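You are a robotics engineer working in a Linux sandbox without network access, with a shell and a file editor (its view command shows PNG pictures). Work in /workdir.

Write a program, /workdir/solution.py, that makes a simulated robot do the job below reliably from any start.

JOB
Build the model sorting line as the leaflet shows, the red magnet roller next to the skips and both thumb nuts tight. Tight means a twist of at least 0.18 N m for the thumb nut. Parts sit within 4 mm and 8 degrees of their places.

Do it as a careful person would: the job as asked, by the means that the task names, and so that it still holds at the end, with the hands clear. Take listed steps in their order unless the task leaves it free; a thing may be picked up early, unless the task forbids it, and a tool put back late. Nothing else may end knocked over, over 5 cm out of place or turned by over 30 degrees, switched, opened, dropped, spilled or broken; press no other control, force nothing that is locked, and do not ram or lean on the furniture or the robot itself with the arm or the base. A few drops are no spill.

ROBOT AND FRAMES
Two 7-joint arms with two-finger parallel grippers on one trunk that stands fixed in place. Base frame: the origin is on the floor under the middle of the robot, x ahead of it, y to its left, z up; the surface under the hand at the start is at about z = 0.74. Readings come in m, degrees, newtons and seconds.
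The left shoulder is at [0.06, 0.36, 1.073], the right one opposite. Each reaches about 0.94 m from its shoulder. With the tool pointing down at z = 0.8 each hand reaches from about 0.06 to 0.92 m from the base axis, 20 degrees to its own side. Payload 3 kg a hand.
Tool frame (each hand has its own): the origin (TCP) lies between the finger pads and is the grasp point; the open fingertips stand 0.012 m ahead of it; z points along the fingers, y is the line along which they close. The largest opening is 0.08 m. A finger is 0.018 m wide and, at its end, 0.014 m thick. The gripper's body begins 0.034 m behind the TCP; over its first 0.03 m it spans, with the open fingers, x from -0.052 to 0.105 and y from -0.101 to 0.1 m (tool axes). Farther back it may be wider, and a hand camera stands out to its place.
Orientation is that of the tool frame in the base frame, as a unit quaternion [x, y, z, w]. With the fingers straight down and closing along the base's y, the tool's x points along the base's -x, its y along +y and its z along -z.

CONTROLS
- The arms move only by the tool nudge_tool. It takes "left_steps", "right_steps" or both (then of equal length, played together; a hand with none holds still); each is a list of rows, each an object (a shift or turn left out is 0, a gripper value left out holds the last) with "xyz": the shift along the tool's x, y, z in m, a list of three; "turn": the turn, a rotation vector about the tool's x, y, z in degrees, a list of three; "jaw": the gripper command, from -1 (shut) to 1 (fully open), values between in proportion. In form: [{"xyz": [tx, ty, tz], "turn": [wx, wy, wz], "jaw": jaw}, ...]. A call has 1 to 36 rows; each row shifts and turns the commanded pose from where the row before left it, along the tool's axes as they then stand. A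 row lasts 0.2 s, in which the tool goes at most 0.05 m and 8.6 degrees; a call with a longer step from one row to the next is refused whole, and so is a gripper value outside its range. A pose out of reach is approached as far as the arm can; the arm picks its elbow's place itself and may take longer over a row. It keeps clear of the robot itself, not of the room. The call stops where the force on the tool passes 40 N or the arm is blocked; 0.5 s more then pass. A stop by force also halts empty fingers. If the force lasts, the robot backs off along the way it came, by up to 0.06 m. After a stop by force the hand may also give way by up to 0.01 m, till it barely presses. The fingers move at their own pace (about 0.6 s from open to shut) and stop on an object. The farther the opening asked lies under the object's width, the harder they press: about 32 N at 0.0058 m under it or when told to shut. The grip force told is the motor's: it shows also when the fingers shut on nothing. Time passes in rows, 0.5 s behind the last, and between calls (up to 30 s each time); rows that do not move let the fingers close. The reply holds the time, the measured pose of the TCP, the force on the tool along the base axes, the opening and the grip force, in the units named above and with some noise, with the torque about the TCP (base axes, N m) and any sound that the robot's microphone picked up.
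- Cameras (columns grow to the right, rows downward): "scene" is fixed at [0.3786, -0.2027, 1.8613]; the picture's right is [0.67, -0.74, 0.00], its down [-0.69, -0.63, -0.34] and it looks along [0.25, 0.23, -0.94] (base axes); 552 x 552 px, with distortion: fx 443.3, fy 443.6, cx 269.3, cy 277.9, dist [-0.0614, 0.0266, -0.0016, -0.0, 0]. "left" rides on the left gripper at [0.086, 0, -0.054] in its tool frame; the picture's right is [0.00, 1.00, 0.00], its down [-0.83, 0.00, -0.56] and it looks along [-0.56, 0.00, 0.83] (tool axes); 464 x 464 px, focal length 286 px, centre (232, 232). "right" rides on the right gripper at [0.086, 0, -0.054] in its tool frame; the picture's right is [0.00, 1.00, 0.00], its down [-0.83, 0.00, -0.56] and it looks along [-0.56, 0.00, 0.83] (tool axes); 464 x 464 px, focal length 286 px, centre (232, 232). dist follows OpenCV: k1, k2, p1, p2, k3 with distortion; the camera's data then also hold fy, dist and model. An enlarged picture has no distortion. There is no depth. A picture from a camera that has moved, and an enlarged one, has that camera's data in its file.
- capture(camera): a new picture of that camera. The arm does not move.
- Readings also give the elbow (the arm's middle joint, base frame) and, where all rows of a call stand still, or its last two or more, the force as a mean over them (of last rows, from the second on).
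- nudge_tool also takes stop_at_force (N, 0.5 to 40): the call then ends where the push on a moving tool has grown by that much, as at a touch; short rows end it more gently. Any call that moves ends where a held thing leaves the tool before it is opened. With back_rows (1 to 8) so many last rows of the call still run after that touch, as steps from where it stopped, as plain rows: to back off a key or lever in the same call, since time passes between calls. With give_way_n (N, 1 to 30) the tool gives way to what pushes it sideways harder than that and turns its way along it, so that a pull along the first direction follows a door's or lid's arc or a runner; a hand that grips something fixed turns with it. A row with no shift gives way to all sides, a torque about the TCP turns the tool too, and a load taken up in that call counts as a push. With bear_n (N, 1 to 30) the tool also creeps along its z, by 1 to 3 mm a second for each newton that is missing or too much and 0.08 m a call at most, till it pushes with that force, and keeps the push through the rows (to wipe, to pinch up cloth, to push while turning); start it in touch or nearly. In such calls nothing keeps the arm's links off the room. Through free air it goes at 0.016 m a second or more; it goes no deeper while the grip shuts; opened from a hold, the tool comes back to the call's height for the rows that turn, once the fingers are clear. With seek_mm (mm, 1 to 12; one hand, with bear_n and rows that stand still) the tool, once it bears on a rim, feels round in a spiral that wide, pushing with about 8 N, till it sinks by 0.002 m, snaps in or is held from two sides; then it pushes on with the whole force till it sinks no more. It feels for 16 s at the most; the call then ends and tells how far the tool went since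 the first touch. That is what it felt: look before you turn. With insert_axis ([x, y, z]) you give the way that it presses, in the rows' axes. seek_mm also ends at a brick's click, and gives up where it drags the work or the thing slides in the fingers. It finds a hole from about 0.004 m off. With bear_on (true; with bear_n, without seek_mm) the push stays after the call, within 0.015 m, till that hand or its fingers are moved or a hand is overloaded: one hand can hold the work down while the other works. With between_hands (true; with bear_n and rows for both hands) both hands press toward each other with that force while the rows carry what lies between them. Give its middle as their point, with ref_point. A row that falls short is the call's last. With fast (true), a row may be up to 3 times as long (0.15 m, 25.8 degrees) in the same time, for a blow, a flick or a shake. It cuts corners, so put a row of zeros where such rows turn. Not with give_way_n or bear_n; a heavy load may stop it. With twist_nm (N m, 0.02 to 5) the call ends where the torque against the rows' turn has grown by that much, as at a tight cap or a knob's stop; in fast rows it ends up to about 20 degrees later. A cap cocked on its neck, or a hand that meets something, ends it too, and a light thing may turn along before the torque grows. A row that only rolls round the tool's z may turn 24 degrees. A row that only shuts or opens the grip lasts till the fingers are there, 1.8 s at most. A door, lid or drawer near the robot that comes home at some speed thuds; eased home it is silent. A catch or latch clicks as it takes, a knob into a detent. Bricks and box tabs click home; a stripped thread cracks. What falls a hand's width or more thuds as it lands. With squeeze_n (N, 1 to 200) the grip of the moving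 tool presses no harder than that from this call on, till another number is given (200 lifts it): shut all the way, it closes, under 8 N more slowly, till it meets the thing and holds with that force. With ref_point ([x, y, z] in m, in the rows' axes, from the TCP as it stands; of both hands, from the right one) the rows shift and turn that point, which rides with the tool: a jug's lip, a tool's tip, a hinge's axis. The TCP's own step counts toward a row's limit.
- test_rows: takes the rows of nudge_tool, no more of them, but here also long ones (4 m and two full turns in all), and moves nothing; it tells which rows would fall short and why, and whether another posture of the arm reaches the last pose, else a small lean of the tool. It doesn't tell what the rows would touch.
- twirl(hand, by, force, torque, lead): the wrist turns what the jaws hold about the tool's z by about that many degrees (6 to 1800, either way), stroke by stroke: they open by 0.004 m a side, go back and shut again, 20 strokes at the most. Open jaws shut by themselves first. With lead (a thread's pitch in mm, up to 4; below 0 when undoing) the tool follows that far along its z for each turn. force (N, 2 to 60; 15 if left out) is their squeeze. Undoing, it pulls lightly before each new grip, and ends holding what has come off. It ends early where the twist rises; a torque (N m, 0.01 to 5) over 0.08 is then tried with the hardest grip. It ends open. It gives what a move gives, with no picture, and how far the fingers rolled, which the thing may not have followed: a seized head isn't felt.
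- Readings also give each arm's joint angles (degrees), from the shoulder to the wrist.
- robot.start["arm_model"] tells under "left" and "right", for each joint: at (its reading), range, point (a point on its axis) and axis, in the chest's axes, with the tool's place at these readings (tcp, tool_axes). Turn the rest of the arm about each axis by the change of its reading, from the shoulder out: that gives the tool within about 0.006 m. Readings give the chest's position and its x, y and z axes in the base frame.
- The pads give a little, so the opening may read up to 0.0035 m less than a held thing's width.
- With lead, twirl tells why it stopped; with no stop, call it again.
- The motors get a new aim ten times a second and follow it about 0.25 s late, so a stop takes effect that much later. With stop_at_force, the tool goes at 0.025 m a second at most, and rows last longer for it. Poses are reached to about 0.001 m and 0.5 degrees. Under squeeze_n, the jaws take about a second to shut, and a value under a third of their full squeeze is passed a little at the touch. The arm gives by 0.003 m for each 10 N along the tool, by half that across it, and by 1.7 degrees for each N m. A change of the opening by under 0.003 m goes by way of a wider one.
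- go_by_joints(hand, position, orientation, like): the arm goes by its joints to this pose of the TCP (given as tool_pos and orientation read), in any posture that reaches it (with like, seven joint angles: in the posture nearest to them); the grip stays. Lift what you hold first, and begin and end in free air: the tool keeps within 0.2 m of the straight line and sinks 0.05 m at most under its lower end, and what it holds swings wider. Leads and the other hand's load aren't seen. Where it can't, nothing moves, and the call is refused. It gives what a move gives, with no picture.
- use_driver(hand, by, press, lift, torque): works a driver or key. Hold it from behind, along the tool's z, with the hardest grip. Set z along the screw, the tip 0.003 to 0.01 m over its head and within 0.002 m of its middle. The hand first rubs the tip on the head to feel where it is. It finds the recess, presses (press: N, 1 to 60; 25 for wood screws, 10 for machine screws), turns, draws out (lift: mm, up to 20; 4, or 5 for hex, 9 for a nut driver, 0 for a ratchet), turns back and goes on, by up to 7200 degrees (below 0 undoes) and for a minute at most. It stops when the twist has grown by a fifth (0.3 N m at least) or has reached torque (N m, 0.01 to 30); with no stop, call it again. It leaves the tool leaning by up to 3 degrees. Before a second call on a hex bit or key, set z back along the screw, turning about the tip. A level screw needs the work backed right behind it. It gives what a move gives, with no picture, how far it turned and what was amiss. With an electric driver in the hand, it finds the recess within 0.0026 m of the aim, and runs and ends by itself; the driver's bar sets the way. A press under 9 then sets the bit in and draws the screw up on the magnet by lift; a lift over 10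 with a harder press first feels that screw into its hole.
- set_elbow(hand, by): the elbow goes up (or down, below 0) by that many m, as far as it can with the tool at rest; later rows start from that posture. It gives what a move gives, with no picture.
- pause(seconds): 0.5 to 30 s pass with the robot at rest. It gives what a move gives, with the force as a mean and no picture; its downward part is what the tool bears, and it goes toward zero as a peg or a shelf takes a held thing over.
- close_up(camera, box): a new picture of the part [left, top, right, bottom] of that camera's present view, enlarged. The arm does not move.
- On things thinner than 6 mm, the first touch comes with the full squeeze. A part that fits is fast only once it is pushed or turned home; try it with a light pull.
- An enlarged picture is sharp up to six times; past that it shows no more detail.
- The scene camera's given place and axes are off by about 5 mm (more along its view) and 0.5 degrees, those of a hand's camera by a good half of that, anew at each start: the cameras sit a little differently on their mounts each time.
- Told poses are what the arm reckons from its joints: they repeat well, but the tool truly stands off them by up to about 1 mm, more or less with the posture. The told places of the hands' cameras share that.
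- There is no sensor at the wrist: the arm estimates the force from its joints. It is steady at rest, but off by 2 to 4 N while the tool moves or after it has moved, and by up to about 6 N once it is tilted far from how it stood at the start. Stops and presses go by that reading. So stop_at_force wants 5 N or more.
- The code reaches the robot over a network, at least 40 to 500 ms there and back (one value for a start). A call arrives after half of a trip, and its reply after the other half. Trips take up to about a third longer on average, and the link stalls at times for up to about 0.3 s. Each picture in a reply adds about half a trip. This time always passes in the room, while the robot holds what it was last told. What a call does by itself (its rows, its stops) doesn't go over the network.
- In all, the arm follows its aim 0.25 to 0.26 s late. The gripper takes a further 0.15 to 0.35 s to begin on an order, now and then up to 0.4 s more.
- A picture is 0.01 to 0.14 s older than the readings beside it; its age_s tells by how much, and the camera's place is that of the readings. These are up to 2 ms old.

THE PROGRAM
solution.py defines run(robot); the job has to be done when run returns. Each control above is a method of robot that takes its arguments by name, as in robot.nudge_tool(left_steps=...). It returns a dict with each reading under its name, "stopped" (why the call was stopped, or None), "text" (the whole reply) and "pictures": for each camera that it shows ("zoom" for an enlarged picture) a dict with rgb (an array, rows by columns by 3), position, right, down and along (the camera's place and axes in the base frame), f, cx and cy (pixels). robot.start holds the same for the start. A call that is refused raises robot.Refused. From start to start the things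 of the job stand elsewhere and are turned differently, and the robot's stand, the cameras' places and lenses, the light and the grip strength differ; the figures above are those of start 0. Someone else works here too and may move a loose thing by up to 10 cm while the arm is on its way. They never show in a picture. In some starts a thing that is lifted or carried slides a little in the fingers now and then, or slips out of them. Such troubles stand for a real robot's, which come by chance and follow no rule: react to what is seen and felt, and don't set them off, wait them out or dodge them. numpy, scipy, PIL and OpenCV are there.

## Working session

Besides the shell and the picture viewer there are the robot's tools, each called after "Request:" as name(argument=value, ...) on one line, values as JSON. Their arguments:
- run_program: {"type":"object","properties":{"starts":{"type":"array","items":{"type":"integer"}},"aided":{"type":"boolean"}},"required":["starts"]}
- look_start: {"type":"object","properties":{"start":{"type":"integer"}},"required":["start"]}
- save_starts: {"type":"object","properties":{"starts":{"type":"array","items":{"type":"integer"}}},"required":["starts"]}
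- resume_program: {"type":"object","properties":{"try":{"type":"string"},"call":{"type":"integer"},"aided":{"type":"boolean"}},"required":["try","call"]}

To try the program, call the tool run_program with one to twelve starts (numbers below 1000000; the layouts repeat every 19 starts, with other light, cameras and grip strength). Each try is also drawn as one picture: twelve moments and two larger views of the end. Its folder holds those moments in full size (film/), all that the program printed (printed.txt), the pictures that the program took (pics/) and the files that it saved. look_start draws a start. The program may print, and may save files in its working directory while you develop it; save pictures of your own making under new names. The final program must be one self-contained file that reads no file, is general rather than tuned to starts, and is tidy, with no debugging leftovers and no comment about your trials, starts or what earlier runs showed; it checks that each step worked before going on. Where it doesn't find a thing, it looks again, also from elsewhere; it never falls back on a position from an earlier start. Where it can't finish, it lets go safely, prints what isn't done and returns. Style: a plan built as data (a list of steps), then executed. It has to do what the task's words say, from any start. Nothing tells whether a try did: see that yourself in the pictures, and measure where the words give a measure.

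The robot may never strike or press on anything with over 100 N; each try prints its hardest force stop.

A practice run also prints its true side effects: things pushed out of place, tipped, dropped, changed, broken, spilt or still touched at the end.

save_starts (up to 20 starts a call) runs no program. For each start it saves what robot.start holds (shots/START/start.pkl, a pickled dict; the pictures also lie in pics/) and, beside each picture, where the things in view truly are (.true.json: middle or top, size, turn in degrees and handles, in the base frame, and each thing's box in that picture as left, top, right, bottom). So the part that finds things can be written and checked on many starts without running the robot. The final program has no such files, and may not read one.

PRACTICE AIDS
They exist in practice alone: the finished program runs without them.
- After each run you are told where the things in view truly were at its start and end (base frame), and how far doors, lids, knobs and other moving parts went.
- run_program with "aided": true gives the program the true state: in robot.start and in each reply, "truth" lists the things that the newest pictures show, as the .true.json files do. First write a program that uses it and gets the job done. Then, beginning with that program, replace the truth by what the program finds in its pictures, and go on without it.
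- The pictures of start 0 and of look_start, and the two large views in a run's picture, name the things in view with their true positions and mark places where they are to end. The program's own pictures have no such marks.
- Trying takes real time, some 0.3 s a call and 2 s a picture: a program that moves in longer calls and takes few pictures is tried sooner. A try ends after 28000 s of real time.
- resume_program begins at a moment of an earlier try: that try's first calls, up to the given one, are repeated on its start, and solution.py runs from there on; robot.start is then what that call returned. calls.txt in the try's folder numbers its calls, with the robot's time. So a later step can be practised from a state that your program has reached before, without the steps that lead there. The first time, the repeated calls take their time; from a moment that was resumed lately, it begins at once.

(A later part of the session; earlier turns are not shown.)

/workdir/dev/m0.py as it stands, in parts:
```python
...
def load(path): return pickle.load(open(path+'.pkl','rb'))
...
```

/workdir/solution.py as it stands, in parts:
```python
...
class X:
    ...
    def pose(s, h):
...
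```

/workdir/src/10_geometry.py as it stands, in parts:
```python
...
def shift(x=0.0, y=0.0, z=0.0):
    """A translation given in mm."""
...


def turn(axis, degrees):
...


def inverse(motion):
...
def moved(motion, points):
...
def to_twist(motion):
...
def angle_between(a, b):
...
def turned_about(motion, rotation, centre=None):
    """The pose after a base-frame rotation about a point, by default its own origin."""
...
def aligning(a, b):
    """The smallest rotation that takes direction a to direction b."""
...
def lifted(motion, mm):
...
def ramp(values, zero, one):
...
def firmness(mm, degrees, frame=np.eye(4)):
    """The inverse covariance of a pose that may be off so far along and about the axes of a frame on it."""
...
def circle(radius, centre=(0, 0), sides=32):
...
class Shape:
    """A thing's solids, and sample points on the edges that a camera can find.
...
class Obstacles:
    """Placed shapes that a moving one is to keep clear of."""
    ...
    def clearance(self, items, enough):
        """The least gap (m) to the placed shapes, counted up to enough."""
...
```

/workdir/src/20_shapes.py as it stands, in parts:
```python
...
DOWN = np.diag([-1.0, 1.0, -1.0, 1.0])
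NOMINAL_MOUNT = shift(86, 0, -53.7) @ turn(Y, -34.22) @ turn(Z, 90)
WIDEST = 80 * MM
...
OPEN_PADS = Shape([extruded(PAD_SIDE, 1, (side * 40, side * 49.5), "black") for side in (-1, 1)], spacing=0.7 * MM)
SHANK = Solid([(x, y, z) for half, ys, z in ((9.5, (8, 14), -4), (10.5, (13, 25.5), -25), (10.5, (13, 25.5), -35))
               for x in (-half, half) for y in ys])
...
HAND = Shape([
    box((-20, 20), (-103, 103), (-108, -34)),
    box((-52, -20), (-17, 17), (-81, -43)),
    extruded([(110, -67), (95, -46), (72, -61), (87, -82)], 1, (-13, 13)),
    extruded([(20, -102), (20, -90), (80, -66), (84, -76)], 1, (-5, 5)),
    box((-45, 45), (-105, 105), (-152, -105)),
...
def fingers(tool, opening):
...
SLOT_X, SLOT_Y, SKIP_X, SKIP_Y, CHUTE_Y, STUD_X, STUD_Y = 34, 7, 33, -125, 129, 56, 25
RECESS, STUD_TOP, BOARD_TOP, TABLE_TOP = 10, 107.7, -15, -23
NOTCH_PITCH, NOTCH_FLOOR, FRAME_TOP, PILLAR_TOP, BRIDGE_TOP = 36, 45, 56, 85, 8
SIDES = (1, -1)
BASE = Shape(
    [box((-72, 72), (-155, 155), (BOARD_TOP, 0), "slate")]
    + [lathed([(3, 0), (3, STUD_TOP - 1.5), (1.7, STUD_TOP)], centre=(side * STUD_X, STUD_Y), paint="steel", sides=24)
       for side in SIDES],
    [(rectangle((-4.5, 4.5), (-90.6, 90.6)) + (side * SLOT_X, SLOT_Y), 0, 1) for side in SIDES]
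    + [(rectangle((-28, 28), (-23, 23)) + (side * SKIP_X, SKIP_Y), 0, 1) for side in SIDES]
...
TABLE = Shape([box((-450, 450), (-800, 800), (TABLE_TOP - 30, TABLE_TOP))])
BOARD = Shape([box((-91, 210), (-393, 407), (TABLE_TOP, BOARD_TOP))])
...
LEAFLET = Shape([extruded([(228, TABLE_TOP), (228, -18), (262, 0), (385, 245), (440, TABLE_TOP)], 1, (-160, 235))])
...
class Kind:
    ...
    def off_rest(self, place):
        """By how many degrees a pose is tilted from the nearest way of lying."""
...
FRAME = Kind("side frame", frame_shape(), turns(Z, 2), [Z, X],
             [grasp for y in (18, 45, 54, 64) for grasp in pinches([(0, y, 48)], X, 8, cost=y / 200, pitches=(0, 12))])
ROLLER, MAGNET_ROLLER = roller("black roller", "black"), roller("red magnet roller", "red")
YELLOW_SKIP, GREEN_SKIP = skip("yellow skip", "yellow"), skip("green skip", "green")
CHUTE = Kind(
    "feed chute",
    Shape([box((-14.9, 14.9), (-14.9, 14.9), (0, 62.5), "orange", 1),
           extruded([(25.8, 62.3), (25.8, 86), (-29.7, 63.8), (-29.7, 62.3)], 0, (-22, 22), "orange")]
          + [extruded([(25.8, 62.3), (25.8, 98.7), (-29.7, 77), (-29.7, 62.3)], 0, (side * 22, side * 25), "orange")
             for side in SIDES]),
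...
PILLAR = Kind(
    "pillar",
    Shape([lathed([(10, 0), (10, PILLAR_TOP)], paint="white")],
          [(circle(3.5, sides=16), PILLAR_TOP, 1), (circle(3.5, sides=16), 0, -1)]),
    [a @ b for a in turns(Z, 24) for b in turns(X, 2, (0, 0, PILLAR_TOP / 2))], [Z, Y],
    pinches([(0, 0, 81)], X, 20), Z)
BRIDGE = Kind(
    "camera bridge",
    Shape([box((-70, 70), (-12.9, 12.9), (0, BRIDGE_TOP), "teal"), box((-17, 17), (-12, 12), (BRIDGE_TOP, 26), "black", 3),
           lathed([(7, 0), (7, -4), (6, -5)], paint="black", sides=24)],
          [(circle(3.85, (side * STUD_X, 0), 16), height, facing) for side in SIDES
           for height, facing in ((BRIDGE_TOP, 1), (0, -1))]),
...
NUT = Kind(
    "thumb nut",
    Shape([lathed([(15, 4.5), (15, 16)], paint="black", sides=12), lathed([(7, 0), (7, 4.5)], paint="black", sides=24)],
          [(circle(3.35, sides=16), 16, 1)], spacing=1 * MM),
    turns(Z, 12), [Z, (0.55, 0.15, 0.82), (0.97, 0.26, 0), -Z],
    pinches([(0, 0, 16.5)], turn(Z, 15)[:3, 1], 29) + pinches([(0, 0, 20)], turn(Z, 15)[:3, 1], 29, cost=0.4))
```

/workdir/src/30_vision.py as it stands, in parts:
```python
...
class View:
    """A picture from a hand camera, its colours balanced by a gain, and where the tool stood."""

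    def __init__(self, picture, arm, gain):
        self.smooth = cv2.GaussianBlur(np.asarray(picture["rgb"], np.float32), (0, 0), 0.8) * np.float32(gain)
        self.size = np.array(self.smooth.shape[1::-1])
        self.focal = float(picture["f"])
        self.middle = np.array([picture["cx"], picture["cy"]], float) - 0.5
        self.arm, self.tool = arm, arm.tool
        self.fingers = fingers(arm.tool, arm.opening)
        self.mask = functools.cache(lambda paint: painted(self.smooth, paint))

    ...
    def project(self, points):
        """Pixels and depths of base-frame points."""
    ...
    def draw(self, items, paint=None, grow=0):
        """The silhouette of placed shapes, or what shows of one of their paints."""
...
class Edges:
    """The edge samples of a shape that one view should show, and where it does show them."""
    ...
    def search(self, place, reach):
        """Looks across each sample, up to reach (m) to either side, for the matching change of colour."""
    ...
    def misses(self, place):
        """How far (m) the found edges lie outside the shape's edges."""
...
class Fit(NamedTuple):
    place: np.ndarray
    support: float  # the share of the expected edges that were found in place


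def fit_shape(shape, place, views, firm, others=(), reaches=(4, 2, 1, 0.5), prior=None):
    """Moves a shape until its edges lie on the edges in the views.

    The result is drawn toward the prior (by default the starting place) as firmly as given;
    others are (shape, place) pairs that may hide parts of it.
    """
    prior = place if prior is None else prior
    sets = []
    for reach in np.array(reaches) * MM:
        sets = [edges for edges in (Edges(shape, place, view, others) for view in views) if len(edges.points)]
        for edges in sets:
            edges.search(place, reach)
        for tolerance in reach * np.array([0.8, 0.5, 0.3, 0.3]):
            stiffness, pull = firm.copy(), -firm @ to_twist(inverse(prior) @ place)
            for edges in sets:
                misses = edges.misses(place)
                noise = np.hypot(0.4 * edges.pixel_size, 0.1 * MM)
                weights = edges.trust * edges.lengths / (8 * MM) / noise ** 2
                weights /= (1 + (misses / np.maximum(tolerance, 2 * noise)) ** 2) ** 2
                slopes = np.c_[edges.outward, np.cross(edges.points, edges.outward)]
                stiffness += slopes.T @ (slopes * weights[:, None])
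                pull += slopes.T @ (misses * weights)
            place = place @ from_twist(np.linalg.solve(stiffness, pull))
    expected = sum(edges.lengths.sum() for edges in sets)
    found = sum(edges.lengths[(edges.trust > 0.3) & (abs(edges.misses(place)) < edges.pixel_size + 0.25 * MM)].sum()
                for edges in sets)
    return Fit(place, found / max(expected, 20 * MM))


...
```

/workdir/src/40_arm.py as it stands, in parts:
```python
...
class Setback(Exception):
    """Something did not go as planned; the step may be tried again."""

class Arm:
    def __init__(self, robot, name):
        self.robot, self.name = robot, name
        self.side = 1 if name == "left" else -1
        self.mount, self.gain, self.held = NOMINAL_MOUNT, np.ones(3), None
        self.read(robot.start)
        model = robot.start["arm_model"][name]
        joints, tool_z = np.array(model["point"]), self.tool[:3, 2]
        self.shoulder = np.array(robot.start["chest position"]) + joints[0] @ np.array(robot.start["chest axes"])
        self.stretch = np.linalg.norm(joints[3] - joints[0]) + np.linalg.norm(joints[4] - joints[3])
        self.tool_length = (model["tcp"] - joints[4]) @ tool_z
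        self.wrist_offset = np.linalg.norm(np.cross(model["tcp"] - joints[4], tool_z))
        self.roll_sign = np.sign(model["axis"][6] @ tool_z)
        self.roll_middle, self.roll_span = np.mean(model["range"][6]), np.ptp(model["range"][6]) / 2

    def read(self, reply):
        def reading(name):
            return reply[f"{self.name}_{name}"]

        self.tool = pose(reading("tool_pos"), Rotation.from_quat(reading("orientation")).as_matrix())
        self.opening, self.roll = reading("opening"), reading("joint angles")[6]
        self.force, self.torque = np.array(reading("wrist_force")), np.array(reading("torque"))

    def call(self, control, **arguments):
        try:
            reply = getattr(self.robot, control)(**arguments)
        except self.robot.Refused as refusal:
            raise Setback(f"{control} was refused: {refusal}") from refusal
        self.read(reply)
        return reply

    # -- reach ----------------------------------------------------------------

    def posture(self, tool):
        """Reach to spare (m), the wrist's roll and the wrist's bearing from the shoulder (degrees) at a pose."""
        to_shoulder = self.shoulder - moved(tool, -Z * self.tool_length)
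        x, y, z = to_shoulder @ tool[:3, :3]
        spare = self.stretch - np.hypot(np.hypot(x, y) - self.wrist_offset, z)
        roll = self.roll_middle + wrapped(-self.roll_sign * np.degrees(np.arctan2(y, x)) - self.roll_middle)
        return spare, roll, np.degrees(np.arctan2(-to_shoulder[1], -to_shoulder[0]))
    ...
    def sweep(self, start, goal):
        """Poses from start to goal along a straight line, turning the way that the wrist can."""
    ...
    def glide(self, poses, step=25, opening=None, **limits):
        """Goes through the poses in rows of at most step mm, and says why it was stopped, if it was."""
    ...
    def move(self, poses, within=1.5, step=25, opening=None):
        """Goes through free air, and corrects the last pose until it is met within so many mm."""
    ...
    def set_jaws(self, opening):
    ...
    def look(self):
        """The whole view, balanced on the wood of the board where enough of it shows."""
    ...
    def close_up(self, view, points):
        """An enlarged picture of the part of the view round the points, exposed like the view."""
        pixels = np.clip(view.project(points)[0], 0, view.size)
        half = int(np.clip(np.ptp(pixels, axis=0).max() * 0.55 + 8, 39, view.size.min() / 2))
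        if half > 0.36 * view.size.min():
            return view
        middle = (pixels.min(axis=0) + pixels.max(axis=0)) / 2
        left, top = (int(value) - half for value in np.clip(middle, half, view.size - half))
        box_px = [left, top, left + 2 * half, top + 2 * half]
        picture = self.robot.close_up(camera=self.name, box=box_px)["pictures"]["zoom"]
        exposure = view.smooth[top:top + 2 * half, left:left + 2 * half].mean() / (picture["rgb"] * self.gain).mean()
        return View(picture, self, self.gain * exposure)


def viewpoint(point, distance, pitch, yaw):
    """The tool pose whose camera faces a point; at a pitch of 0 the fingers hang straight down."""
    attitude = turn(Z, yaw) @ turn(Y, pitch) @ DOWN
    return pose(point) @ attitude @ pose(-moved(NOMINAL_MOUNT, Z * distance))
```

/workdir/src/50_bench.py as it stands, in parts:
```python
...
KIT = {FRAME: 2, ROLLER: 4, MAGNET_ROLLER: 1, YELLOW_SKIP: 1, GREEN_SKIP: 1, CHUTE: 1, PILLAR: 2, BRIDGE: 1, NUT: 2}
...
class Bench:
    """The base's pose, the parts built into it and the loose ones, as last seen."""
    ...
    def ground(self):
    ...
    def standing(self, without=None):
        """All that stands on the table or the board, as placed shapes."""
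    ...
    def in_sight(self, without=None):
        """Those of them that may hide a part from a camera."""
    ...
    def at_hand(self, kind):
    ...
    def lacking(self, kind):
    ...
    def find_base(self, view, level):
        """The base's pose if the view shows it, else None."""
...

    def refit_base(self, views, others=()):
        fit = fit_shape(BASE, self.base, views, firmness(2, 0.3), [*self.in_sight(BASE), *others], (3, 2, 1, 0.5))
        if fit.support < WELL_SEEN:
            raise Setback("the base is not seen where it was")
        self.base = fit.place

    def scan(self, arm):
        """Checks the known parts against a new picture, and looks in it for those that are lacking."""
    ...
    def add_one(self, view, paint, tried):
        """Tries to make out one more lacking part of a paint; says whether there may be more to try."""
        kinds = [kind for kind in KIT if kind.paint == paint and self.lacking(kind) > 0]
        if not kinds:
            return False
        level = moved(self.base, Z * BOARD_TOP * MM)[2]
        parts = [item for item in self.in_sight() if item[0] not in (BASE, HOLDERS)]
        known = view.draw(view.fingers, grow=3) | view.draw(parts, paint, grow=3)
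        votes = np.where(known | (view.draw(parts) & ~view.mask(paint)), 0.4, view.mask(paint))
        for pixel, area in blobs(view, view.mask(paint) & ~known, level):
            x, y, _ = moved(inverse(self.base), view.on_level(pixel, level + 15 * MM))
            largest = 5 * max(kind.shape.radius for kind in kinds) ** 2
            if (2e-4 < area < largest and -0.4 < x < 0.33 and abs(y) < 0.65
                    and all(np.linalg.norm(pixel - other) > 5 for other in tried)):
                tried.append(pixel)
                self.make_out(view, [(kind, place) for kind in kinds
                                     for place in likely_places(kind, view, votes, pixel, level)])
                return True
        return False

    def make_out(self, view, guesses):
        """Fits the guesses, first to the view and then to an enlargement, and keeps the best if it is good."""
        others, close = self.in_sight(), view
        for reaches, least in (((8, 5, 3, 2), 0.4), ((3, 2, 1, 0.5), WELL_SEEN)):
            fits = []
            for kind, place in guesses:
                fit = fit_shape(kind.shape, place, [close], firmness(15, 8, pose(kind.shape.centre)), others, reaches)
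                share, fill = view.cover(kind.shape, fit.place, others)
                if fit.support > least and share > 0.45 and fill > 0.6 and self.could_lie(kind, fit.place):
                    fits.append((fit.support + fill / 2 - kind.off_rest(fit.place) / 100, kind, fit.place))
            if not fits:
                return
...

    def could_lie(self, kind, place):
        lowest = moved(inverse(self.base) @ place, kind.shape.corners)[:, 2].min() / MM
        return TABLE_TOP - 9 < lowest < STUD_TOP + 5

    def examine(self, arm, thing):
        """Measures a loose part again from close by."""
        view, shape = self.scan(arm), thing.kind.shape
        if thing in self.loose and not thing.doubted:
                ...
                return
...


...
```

View /workdir/work/a.png

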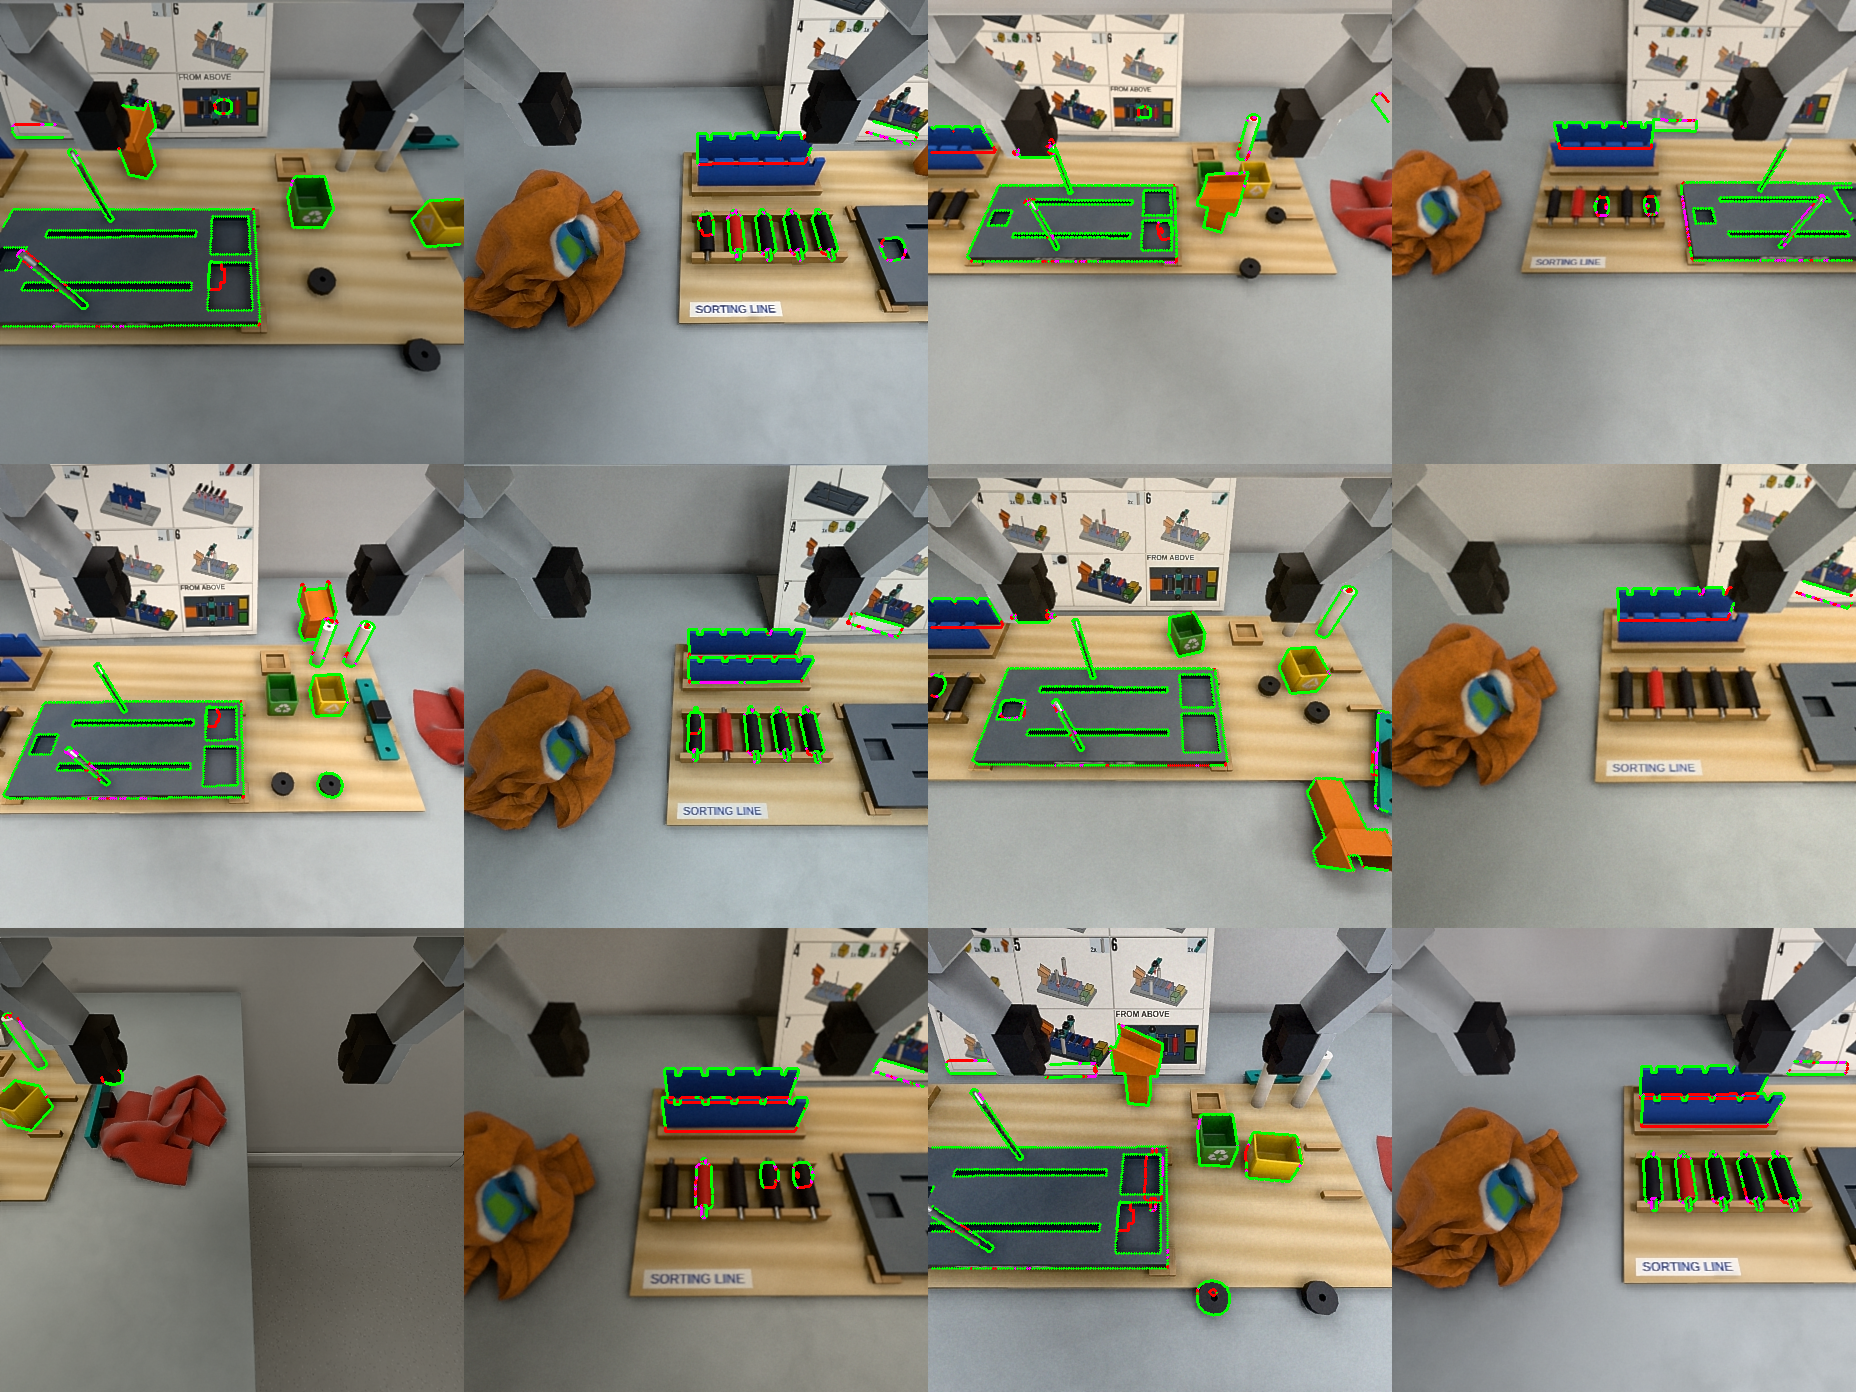

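```bash
cd /workdir; python3 - <<'E'
s=open('src/30_vision.py').read()
s=s.replace('''    support: float  # the share of the expected edges that were found in place
''','''    support: float  # the share of the expected edges that were found in place
    evidence: float  # the length (m) of those found, less that of the others
''')
s=s.replace("return Fit(place, found / max(expected, 20 * MM))","return Fit(place, found / max(expected, 30 * MM), 2 * found - expected)")
open('src/30_vision.py','w').write(s)
s=open('src/50_bench.py').read()
s=s.replace("fits.append((fit.support + fill / 2 - kind.off_rest(fit.place) / 100, kind, fit.place))",
 "unusual = kind.off_rest(fit.place) / 100 + 0.1 * (fit.place[2, 2] < 0.7 and kind.spindle is None)\n                    fits.append((fit.evidence * fill - unusual * 4 * kind.shape.radius, kind, fit.place))")
a=s.index("    def could_lie");b=s.index("    def examine")
s=s[:a]+'''    def could_lie(self, kind, place):
        """Whether a part could rest so: near something that bears it, and not sunk into anything."""
        fixed = Obstacles([(shape, self.base) for shape in (TABLE, BOARD, BASE, LEAFLET)])
        return (fixed.clearance([(kind.shape, lifted(place, 8))], MM) > 0
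                and Obstacles(self.ground() + self.standing()).clearance([(kind.shape, place)], 9 * MM) < 8 * MM)

'''+s[b:]
s=s.replace('''        known = view.draw(view.fingers, grow=3) | view.draw(parts, paint, grow=3)
''','''        known = view.draw(view.fingers, grow=3) | view.draw(parts, paint, grow=3)
        if paint in ("black", "white"):
            known |= view.draw([(LEAFLET, self.base)], grow=3)
''')
open('src/50_bench.py','w').write(s)
s=open('src/20_shapes.py').read()
s=s.replace("[(circle(3.35, sides=16), 16, 1)], spacing","[(circle(3.35, sides=16), 16, 1), (circle(3.35, sides=16), 0, -1)], spacing")
open('src/20_shapes.py','w').write(s)
s=open('src/40_arm.py').read()
s=s.replace("self.mount, self.gain, self.held = NOMINAL_MOUNT, np.ones(3), None","self.mount, self.offset, self.gain = NOMINAL_MOUNT, np.zeros(3), np.ones(3)\n        self.held = None")
s=s.replace('pose(reading("tool_pos"), Rot','pose(reading("tool_pos") + self.offset, Rot')
s=s.replace('''class Arm:
''','''class Held(NamedTuple):
    kind: Kind
    grasp: Grasp


class Arm:
''')
s=s.replace('''    # -- reach ---''','''    def load(self, tool=None):
        """The held part as a placed shape, with the tool at a pose or where it is."""
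        tool = self.tool if tool is None else tool
        return [(self.held.kind.shape, tool @ inverse(self.held.grasp.tool))] if self.held else []

    # -- reach ---''')
s=s.replace('''        return View(picture, self, self.gain * exposure)
''','''        return View(picture, self, self.gain * exposure)

    def calibrate(self, view, base):
        """Finds how the camera sits, from the open pads and the level base; returns the base's pose."""
        halves = [BASE.corners[BASE.corners[:, 1] * side > 0] for side in SIDES]
        base_views = [view] + [self.close_up(view, moved(base, half)) for half in halves]
        pad_views = [self.close_up(view, moved(self.tool, pad.corners)) for pad in OPEN_PADS.solids]
        for pad_view in pad_views:
            pad_view.fingers = [(Shape([SHANK]), place) for _, place in pad_view.fingers]
        for reaches in ((6, 4, 2, 1, 0.5), (2, 1, 0.5)):
            base = fit_shape(BASE, base, base_views, firmness(5, 1), reaches=reaches).place
            self.mount = inverse(self.tool) @ turned_about(view.camera, aligning(base[:3, 2], Z))
            pads = fit_shape(OPEN_PADS, self.tool, pad_views, firmness(3, (0.01, 0.01, 0.4)), reaches=reaches)
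            if pads.support > 0.5:
                self.mount = inverse(pads.place) @ view.camera
        return fit_shape(BASE, base, base_views, firmness(5, 1)).place

    def measure_held(self, view, others):
        """Finds how the part now sits between the pads."""
        kind, grasp = self.held
        (shape, place), = self.load()
        views = [self.close_up(view, moved(place, shape.corners))]
        firm = firmness((5, 0.5, 5), (1.5, 10, 1.5), grasp.tool)
        best = fit_shape(shape, place, views, firm, others, (4, 2.5, 1.5, 1, 0.5))
        if best.support < 0.8:
            for pitch, (x, z) in itertools.product((0, -12, 12, -28, 28), ((0, 0), (0, 7), (-7, 3), (7, 3))):
                slid = self.tool @ shift(x, 0, z) @ turn(Y, pitch) @ inverse(grasp.tool)
                fit = fit_shape(shape, slid, views, firm, others, (6, 4, 2, 1, 0.5))
                best = max(best, fit, key=lambda fit: fit.evidence)
                if best.support > 0.8:
                    break
        if best.support < 0.5:
            raise Setback(f"the {kind.name} is not seen in the fingers")
        self.held = Held(kind, grasp._replace(tool=inverse(best.place) @ self.tool))
''')
open('src/40_arm.py','w').write(s)
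E
cat > src/60_planner.py <<'E'
# ---------------------------------------------------------------------------
# Choosing grasps and ways
# ---------------------------------------------------------------------------

class Stance(NamedTuple):
    """Where the tool takes or leaves a part, and how wide the fingers are to open there."""
    cost: float
    tool: np.ndarray
    opening: float
    place: np.ndarray


def way_out(tool):
    """The poses by which the open hand leaves a part: back along its fingers, then up."""
    back = tool @ shift(z=-22)
    return [back, lifted(back, 48)]


class Site:
    """A part's pose among its surroundings, where it is to be taken (with a lean, if need be) or left."""

    def __init__(self, bench, kind, place, thing=None):
        self.kind, self.place, self.taking = kind, place, thing is not None
        self.ground, self.others = Obstacles(bench.ground()), Obstacles(bench.standing(thing))
        self.part = Obstacles([(kind.shape, place)])
        self.foot = moved(place, kind.shape.corners)[:, 2].min()

    def options(self, arm, grasp):
        """Tool poses within reach, easiest first."""
        found = []
        for twin in self.kind.twins:
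            place = self.place @ twin
            upright = place @ grasp.tool
            tilt = angle_between(upright[:3, 2], -Z)
            if tilt > 62:
                continue
            axis, foot = np.cross(upright[:3, 3] - arm.shoulder, Z), np.r_[upright[:2, 3], self.foot]
            for lean in (0, 3, 6, 9, 13) if self.taking else (0,):
                tool = turned_about(upright, turn(axis, lean), foot) if lean else upright
                strain = arm.strain(tool)
                if strain < np.inf:
                    found.append((strain + tilt / 45 + lean / 8 + gap(arm.tool, tool)[1] / 900, tool, place))
                if strain < 0.3:
                    break
        return sorted(found, key=lambda option: option[0])

    def stance(self, arm, grasp, limit=np.inf):
        """The cheapest stance that is clear of everything and costs less than the limit, or None."""
        best = None
        for cost, tool, place in self.options(arm, grasp):
            if cost >= limit:
                break
            tightness, opening = self.tightness(tool, grasp.width)
            if cost + tightness < limit:
                limit, best = cost + tightness, Stance(cost + tightness, tool, opening, place)
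        return best

    def tightness(self, tool, width):
        """A cost for how little room the gripper has, and the opening that leaves the most."""
        back, high = way_out(tool)
        poses = [tool, tool @ shift(z=-10), back, lifted(back, 22), high]
        hands = [(HAND, at) for at in poses]
        hand_room = 10 * MM
        for obstacles in (self.ground, self.part, self.others):
            hand_room = obstacles.clearance(hands, hand_room) if hand_room > 2.5 * MM else 0
        if hand_room <= 2.5 * MM or self.ground.clearance(fingers(tool, width), MM) < MM:
            return np.inf, None
        best, best_room = None, 0.4 * MM
        for extra in (20, 14, 10, 7, 5) if self.taking else (12, 8, 5, 3):
            opening = min(width + extra * MM, WIDEST)
            pair = [finger for at in poses for finger in fingers(at, opening)]
            room = self.part.clearance(pair, self.others.clearance(pair, 6 * MM))
            if room > best_room:
                best, best_room = opening, room
            if room > 5.5 * MM:
                break
        if best is None:
            return np.inf, None
        return ramp(hand_room, 10 * MM, 2.5 * MM) + 1.5 * ramp(best_room, 4 * MM, 0), best


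def best_grasp(arm, source, goal, grasps, limit=np.inf):
    """The cheapest grasp, with its cost, by which an arm gets a part from one site to another."""
    best = None
    for grasp in sorted(grasps, key=lambda grasp: grasp.cost):
        take = source.stance(arm, grasp, limit - grasp.cost)
        leave = take and goal.stance(arm, grasp, limit - grasp.cost - take.cost)
        if leave:
            limit, best = grasp.cost + take.cost + leave.cost, grasp
    return limit, best


def free_way(bench, arm, goal, opening):
    """Poses that lead up, across and down to the goal, clear of all that is known to stand about."""
    def bulk(tool):
        return [(HAND, tool), *fingers(tool, opening), *arm.load(tool)]

    def lowest(tool):
        return min(moved(place, shape.corners)[:, 2].min() for shape, place in bulk(tool))

    def raised(tool, height):
        return pose(Z * max(0.0, height - lowest(tool))) @ tool

    obstacles = Obstacles(bench.standing() if bench.base is not None else [])
    hop = arm.sweep(arm.tool, goal)
    if len(hop) <= 2 and all(obstacles.clearance(bulk(tool), 3 * MM) > 2 * MM for tool in hop):
        return hop
    floor = min(lowest(arm.tool), lowest(goal)) if bench.base is None else moved(bench.base, Z * 92 * MM)[2]
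    for drawn_in, height in itertools.product((0, 0.1, 0.2), floor + np.array([0, 0.03, 0.05, 0.08])):
        start, end = raised(arm.tool, height), raised(goal, height)
        inward = pose(-X * drawn_in)
        across = [raised(tool, height) for tool in arm.sweep(inward @ start, inward @ end)]
        if drawn_in:
            parts = np.linspace(0.2, 1, 5)
            across = [*(pose(-X * drawn_in * part) @ start for part in parts), *across,
                      *(pose(-X * drawn_in * (1 - part)) @ end for part in parts)]
        room = min([15 * MM] + [0.8 * obstacles.clearance(bulk(tool), 20 * MM) for tool in (start, end)
                                if height > floor + 0.07])
        if all(obstacles.clearance(bulk(tool), room) >= room for tool in across):
            return [start, start, *across, end, goal]
    raise Setback("there is no free way")


E
cat > src/70_job.py <<'E'
# ---------------------------------------------------------------------------
# The job
# ---------------------------------------------------------------------------

class Step(NamedTuple):
    kind: Kind
    where: str
    seat: np.ndarray  # the part's final pose in the base's frame
    depth: float  # how far (mm) it goes down from where it meets its holder


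NOTCH_SEAT = NOTCH_FLOOR - RECESS + 2.8
NUT_SEAT = PILLAR_TOP + BRIDGE_TOP
ENDS = (("far", 1), ("near", -1))
PLAN = [
    *(Step(FRAME, f"in the {end} slot", shift(side * SLOT_X, SLOT_Y, -RECESS), RECESS) for end, side in ENDS),
    *(Step(kind, f"in notch {k + 1} from the skips", shift(0, SLOT_Y + (k - 2) * NOTCH_PITCH, NOTCH_SEAT),
           FRAME_TOP - NOTCH_FLOOR) for k, kind in enumerate([MAGNET_ROLLER] + 4 * [ROLLER])),
    Step(YELLOW_SKIP, "in the far pocket", shift(SKIP_X, SKIP_Y, -RECESS), RECESS),
    Step(GREEN_SKIP, "in the near pocket", shift(-SKIP_X, SKIP_Y, -RECESS), RECESS),
    Step(CHUTE, "in the square pocket", shift(0, CHUTE_Y, -RECESS), RECESS),
    *(Step(PILLAR, f"over the {end} stud", shift(side * STUD_X, STUD_Y, 0), STUD_TOP) for end, side in ENDS),
    Step(BRIDGE, "on the pillars", shift(0, STUD_Y, PILLAR_TOP), STUD_TOP - PILLAR_TOP),
    *(Step(NUT, f"tight on the {end} stud", shift(side * STUD_X, STUD_Y, NUT_SEAT), STUD_TOP - NUT_SEAT)
      for end, side in ENDS),
]

FIRST_LOOKS = [(0.63, 0.0), (0.55, 0.0), (0.63, 0.15), (0.63, -0.15), (0.5, 0.25), (0.5, -0.25)]
SURVEY_SPOTS = [(70, 290), (40, -270), (150, -340), (140, -90), (-100, -300), (20, -450), (140, 130), (-130, 0),
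                (-100, 300), (20, 480), (0, 0), (230, -300), (-250, -200), (-250, 200)]
SURVEY_ANGLES = [(12, 0), (8, 70), (8, -70), (-12, 0)]
TRIES = 6


class Job:
    def __init__(self, robot):
        self.arms = [Arm(robot, "right"), Arm(robot, "left")]
        self.bench, self.level = Bench(), 0.748

    # -- getting about --------------------------------------------------------

    def travel(self, arm, goal, opening=None, within=1.5):
        for other in self.arms:
            if other is not arm:
                self.park(other)
        arm.move(free_way(self.bench, arm, goal, max(arm.opening, opening or 0)), within, opening=opening)

    def park(self, arm):
        rest = pose((0.42, arm.side * 0.53, self.level + 0.26)) @ DOWN
        if gap(arm.tool, rest)[0] > 0.03:
            arm.move(free_way(self.bench, arm, rest, arm.opening), within=10, step=35)

    def face(self, arm, point, distance, pitch, yaw):
        """Points an open hand's camera at a point, more aslant if it is far off; says if that could be done."""
        for slant in (0, 12, 24, 36):
            tool = viewpoint(point, distance, pitch - slant, yaw)
            crowded = self.bench.base is not None and Obstacles(self.bench.standing()).clearance(
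                [(HAND, tool), *fingers(tool, WIDEST)], 25 * MM) < 25 * MM
            if arm.strain(tool) < 1 and not crowded:
                self.travel(arm, tool, WIDEST, within=10)
                return True
        return False

    # -- finding things -------------------------------------------------------

    def get_bearings(self):
        """Finds the base with each camera, calibrates the camera on it, and makes the arms agree on it."""
        for arm in self.arms:
            known = [] if self.bench.base is None else [self.bench.base[:2, 3]]
            for x, y in known + FIRST_LOOKS:
                if self.face(arm, (x, y, self.level), 0.31, 8, 0):
                    view = arm.look()
                    base = self.bench.find_base(view, self.level)
                    if base is not None:
                        break
            else:
                raise Setback("the base was not found")
            base = arm.calibrate(view, base)
            if known:
                arm.offset = self.bench.base[:3, 3] - base[:3, 3]
                arm.call("pause", seconds=0.5)
            else:
                self.bench.base, self.level = base, moved(base, Z * BOARD_TOP * MM)[2]

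    def survey(self, kinds, rounds=len(SURVEY_ANGLES)):
        """Looks from one spot after another, first where a part was last, until none of the kinds is lacking."""
        bench = self.bench
        for pitch, yaw in SURVEY_ANGLES[:rounds]:
            last = [thing.middle for thing in bench.loose if thing.doubted and thing.kind in kinds]
            for point in last + [moved(bench.base, np.array([x, y, 0]) * MM) for x, y in SURVEY_SPOTS]:
                if not any(bench.lacking(kind) for kind in kinds):
                    return
                arm = self.arms[int(point[1] > bench.base[1, 3] + 0.05)]
                if self.face(arm, np.r_[point[:2], self.level + 0.015], 0.3, pitch, yaw):
                    bench.scan(arm)

    # -- taking ---------------------------------------------------------------

    def choose(self, step):
        """The arm, loose part and grasp that serve a step best."""
        bench, limit, best = self.bench, np.inf, None
        if not bench.at_hand(step.kind):
            self.survey([step.kind])
        goal = Site(bench, step.kind, bench.base @ step.seat)
        for thing in bench.at_hand(step.kind):
            source = Site(bench, thing.kind, thing.place, thing)
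            for arm in self.arms:
                limit, grasp = best_grasp(arm, source, goal, step.kind.grasps, limit)
                best = (arm, thing, grasp) if grasp else best
        if best is None:
            raise Setback(f"no {step.kind.name} can be taken")
        return best

    def take(self, arm, thing, grasp):
        bench, kind = self.bench, thing.kind
        for looks in range(4):
            stance = Site(bench, kind, thing.place, thing).stance(arm, grasp)
            if stance is None:
                raise Setback(f"there is no room to take the {kind.name}")
            back, high = way_out(stance.tool)
            distance, angle = gap(arm.tool, high)
            if looks and distance < 12 * MM and angle < 12:
                break
            self.travel(arm, high, stance.opening, within=4)
            bench.examine(arm, thing)
        arm.move([high, back], within=0.5, opening=stance.opening)
        if arm.glide([stance.tool], step=3, stop_at_force=8):
            arm.glide([back, high])
            raise Setback(f"the fingers met something on their way to the {kind.name}")
        arm.set_jaws(0)
        if not -4.5 * MM < arm.opening - grasp.width < 2.5 * MM or arm.opening < MM:
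            arm.set_jaws(stance.opening)
            arm.glide([back, high])
            raise Setback(f"the fingers did not close on the {kind.name}")
        bench.loose.remove(thing)
        arm.held = Held(kind, grasp)
        arm.glide([lifted(arm.tool, 14)], step=4)
        arm.glide([lifted(arm.tool, 36)])
        arm.measure_held(arm.look(), bench.in_sight())

    # -- setting in -----------------------------------------------------------

    def aim(self, arm, step):
        """Measures base and part in one view, and returns the stance that seats the part."""
        bench, view = self.bench, arm.look()
        arm.measure_held(view, bench.in_sight())
        holder = moved(bench.base @ lifted(step.seat, step.depth), step.kind.shape.corners * (1, 1, 0))
        bench.refit_base([view, arm.close_up(view, holder)], arm.load())
        return self.seating(arm, step)

    def seating(self, arm, step):
        kind, grasp = arm.held
        stance = Site(self.bench, kind, self.bench.base @ step.seat).stance(arm, grasp)
        if stance is None:
            raise Setback(f"the {kind.name} sits wrong in the fingers")
        return stance

    def set_in(self, arm, step):
        self.travel(arm, lifted(self.seating(arm, step).tool, step.depth + 22))
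        stance = self.aim(arm, step)
        arm.move([lifted(stance.tool, step.depth + 4)], within=0.3, step=10)
        stance = self.aim(arm, step)
        arm.move([lifted(stance.tool, step.depth + 2)], within=0.25, step=10)
        arm.glide([lifted(stance.tool, step.depth - 4)], step=1, stop_at_force=7)
        if (arm.tool[2, 3] - stance.tool[2, 3]) / MM > step.depth - 2.5:
            raise Setback("blocked")
        if step.depth > 15:
            arm.glide([lifted(stance.tool, 5)], step=5, stop_at_force=10)
        arm.glide([lifted(stance.tool, -1)], step=1, stop_at_force=7)
        arm.set_jaws(stance.opening)
        arm.held = None
        arm.glide(way_out(arm.tool), step=10)
        self.bench.built.append((step.kind, step.seat))

    def do(self, step):
        arm, thing, grasp = self.choose(step)
        self.take(arm, thing, grasp)
        self.set_in(arm, step)


def run(robot):
    job = Job(robot)
    job.get_bearings()
    job.survey(KIT, rounds=1)
    for step in PLAN:
        job.do(step)
E
cat > dev/hooks.py <<'E'

# ======== development hooks (not part of the final program) ========
import pickle, time, traceback, os
np.set_printoptions(precision=2, suppress=True, linewidth=200)
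DEV = dict(n=0, t0=time.time(), truth=None, save=True)
def tw(T):
    t = to_twist(T); return np.r_[t[:3] * 1e3, np.degrees(t[3:])].round(2)
def log(*a): print(f'[{DEV["n"]}]', *a, flush=True)
def wrap(obj, name):
    def deco(f):
        old = getattr(obj, name)
        setattr(obj, name, lambda *a, **k: f(old, *a, **k))
    return deco
@wrap(View, '__init__')
def _(old, s, picture, arm, gain):
    old(s, picture, arm, gain); s.rgb = np.asarray(picture['rgb']); s.pic = picture; s.opening = arm.opening; s.gain = gain
def overlay(view, items, others=()):
    im = view.rgb[:, :, ::-1].copy()
    for shape, place in items:
        e = Edges(shape, place, view, [o for o in others if o[1] is not place])
        if not len(e.points): continue
        e.search(place, 0.7 * MM); m = e.misses(place)
        for (u, v), t, mm, ps in zip(view.project(moved(place, e.points))[0], e.trust, m, e.pixel_size):
            c = (0, 255, 0) if t > 0.3 and abs(mm) < ps + 0.25 * MM else ((0, 0, 255) if t <= 0.3 else (255, 0, 255))
            cv2.circle(im, (int(round(u * 4)), int(round(v * 4))), 4, c, -1, shift=2)
    return im[::-1, ::-1].copy()
def snap(tag, view, items, others=()):
    os.makedirs('dbg', exist_ok=True); DEV['k'] = DEV.get('k', 0) + 1
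    name = f'dbg/{DEV["k"]:03d}_{DEV["n"]}_{tag}'
    cv2.imwrite(name + '.jpg', overlay(view, items, others), [cv2.IMWRITE_JPEG_QUALITY, 88])
    return name
def dump(name, view, **extra):
    pickle.dump(dict(pic={k: view.pic[k] for k in ('rgb', 'f', 'cx', 'cy')}, tool=view.tool, opening=view.opening, gain=view.gain, mount=view.arm.mount, **extra), open(name + '.pkl', 'wb'))
def state(bench):
    return dict(base=bench.base, built=[(k.name, s) for k, s in bench.built], loose=[(t.kind.name, t.place, t.doubted) for t in bench.loose])
class Counting:
    def __init__(s, robot): s._r = robot; s.start = robot.start; s.Refused = robot.Refused
    def __getattr__(s, name):
        f = getattr(s._r, name)
        def g(**k):
            DEV['n'] += 1; r = f(**k); DEV['reply'] = r
            if r.get('truth'): DEV['truth'] = r['truth']
            txt = r.get('text', '')
            if r.get('stopped') or name in ('twirl',) or 'seek_mm' in k or 'sound' in txt.lower() or 'heard' in txt.lower():
                log('  reply', name, {a: b for a, b in k.items() if 'steps' not in a}, '|', r.get('stopped'), '|', ' '.join(l for l in txt.splitlines() if not l.startswith(('left_', 'right_', 'chest', 'time_s')))[:400])
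            return r
        return g
LAST = {}
_fit = fit_shape
def fit_shape(shape, place, views, firm, others=(), *a, **k):
    f = _fit(shape, place, views, firm, others, *a, **k); LAST.update(fit=f, views=views, shape=shape, others=others, start=place); return f
@wrap(Arm, 'calibrate')
def _(old, s, view, base):
    b = old(s, view, base); log(s.name, 'mount', tw(inverse(NOMINAL_MOUNT) @ s.mount), 'base', tw(b), round(LAST['fit'].support, 2)); snap('calib', view, [(BASE, b)]); return b
@wrap(Bench, 'scan')
def _(old, s, arm):
    before = {id(t): t.doubted for t in s.loose}; st = state(s); t0 = time.process_time(); n0 = DEV['n']
    v = old(s, arm)
    ch = [('+' if id(t) not in before else '?') + f'{t.kind.name} {moved(inverse(s.base), t.middle) * 1e3} tilt {angle_between(t.place[:3, 2], Z):.0f}' for t in s.loose if before.get(id(t)) != t.doubted]
    if ch or DEV['n'] - n0 > 1:
        log('scan', arm.name, f'{time.process_time() - t0:.1f}s {DEV["n"] - n0} pics', '; '.join(ch))
        dump(snap('scan', v, [(t.kind.shape, t.place) for t in s.loose], s.in_sight()), v, state=st)
    return v
@wrap(Bench, 'make_out')
def _(old, s, view, guesses):
    before = list(s.loose); n0 = DEV['n']; st = state(s); others = s.in_sight(); old(s, view, guesses)
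    new = [t for t in s.loose if t not in before]
    if DEV['n'] > n0:
        v = LAST['views'][0]
        dump(snap('found' if new else 'reject', v, [(t.kind.shape, t.place) for t in new] or [(LAST['shape'], LAST['fit'].place)], others), v, state=st, guesses=[(k.name, p) for k, p in guesses])
@wrap(Bench, 'examine')
def _(old, s, arm, thing):
    p = thing.place; LAST.clear()
    try: old(s, arm, thing)
    finally:
        if LAST:
            log('examine', thing.kind.name, 'change', tw(inverse(p) @ thing.place), 'support', round(LAST['fit'].support, 2))
            dump(snap('examine', LAST['views'][0], [(LAST['shape'], LAST['fit'].place)], LAST['others']), LAST['views'][0], state=state(s), place=p, kind=thing.kind.name)
@wrap(Arm, 'measure_held')
def _(old, s, view, others):
    g = s.held.grasp.tool; kind = s.held.kind
    try: old(s, view, others)
    finally:
        v = LAST['views'][0]; (shape, place), = s.load()
        f = _fit(shape, place, [v], firmness(.001, .001), others, (0.5,))
        log('held', kind.name, 'change(tool)', tw(inverse(s.held.grasp.tool) @ g), 'support', round(f.support, 2), 'opening', s.opening)
        dump(snap('held', v, [(shape, place)], others), v, grasp=g, kind=kind.name, state=state(DEV['job'].bench))
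@wrap(Bench, 'refit_base')
def _(old, s, views, others=()):
    b = s.base
    try: old(s, views, others)
    finally:
        log('base change', tw(inverse(b) @ s.base), 'support', round(LAST['fit'].support, 2))
        for v in {id(v): v for v in views}.values(): snap('base', v, [(BASE, s.base)], LAST['others'])
@wrap(Arm, 'glide')
def _(old, s, poses, step=25, opening=None, **limits):
    f0 = s.force; r = old(s, poses, step, opening, **limits)
    if limits or DEV.get('verbose'): log('  glide', s.name, limits, 'off', tw(s.tool @ inverse(poses[-1]))[3:], (s.tool[:3, 3] - poses[-1][:3, 3]) * 1e3, 'F', f0, '->', s.force, 'T', s.torque, r or '')
    return r
@wrap(Arm, 'move')
def _(old, s, poses, within=1.5, *a, **k):
    n0 = DEV['n']; old(s, poses, within, *a, **k)
    if within < 1: log('  move', DEV['n'] - n0, 'calls off', (s.tool[:3, 3] - poses[-1][:3, 3]) * 1e3, tw(s.tool @ inverse(poses[-1]))[3:])
@wrap(Job, '__init__')
def _(old, s, robot):
    DEV['job'] = s; old(s, Counting(robot))
@wrap(Job, 'take')
def _(old, s, arm, thing, grasp):
    log('TAKE', arm.name, thing.kind.name, moved(inverse(s.bench.base), thing.middle) * 1e3, 'grasp', grasp.tool[:3, 3] * 1e3, 'x', grasp.tool[:3, 0], 'z', grasp.tool[:3, 2], f'cpu {time.process_time():.0f} real {time.time() - DEV["t0"]:.0f} sim {DEV["reply"].get("time_s")}')
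    return old(s, arm, thing, grasp)
_sb = Setback.__init__
def _init(s, *a): log('SETBACK', *a); Exception.__init__(s, *a)
Setback.__init__ = _init
_run = run
def run(robot):
    try: (globals().get('dev_run') or _run)(robot)
    except Exception: log(traceback.format_exc()[-900:])
    log('END', f'cpu {time.process_time():.0f} real {time.time() - DEV["t0"]:.0f}')
E
cat > mk.sh <<'E'
#!/bin/bash
# mk.sh [extra dev files]: builds solution.py with hooks; "mk.sh final" builds it without
cd /workdir
if [ "$1" = final ]; then cat src/[0-9]*.py > solution.py; else cat src/[0-9]*.py dev/hooks.py "$@" > solution.py; fi
python3 -m py_compile solution.py
E
chmod +x mk.sh; cat > dev/r_survey.py <<'E'
def dev_run(robot):
    job = Job(robot); job.get_bearings(); job.survey(KIT, rounds=1)
    log('lacking', {k.name: job.bench.lacking(k) for k in KIT if job.bench.lacking(k)})
    pickle.dump(state(job.bench), open('state.pkl', 'wb'))
E
./mk.sh dev/r_survey.py; cd dev; python3 t_scan.py 0 5 13
```

```text
0 right base [ 1.88 -0.84 -2.58 -0.23  0.5   0.09] 0.8s 8.2s |mb nut 5/10 |n skip 9/178 | chute 6/1
0 left base None 0.2s 6.5s | frame 3/1 |roller 7/4 |roller 12/5 |roller 9/5 |mb nut 604/95 |mb nut 598/78 |roller 12/2
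5 right base [-2.35 -2.62 -1.21 -0.41  0.17  0.21] 0.5s 7.5s |mb nut 6/120 |mb nut 5/125 |w skip 4/93 | chute 11/1 |pillar 4/9 |pillar 6/1
5 left base None 0.2s 6.8s | frame 2/0 | frame 4/5 |roller 13/8 |roller 13/3 |roller 6/2 |mb nut 586/101 |roller 3/8
13 right base [ 1.44  1.76 -0.81 -0.1   0.16  0.03] 0.7s 7.1s |mb nut 2/11 |w skip 4/1 |n skip 6/175 | chute 3/0 |pillar 4/2
13 left base None 0.2s 6.3s | frame 3/2 | frame 2/1 |roller 3/2 |roller 10/5 |roller 13/6 |roller 7/4 |roller 3/4
```

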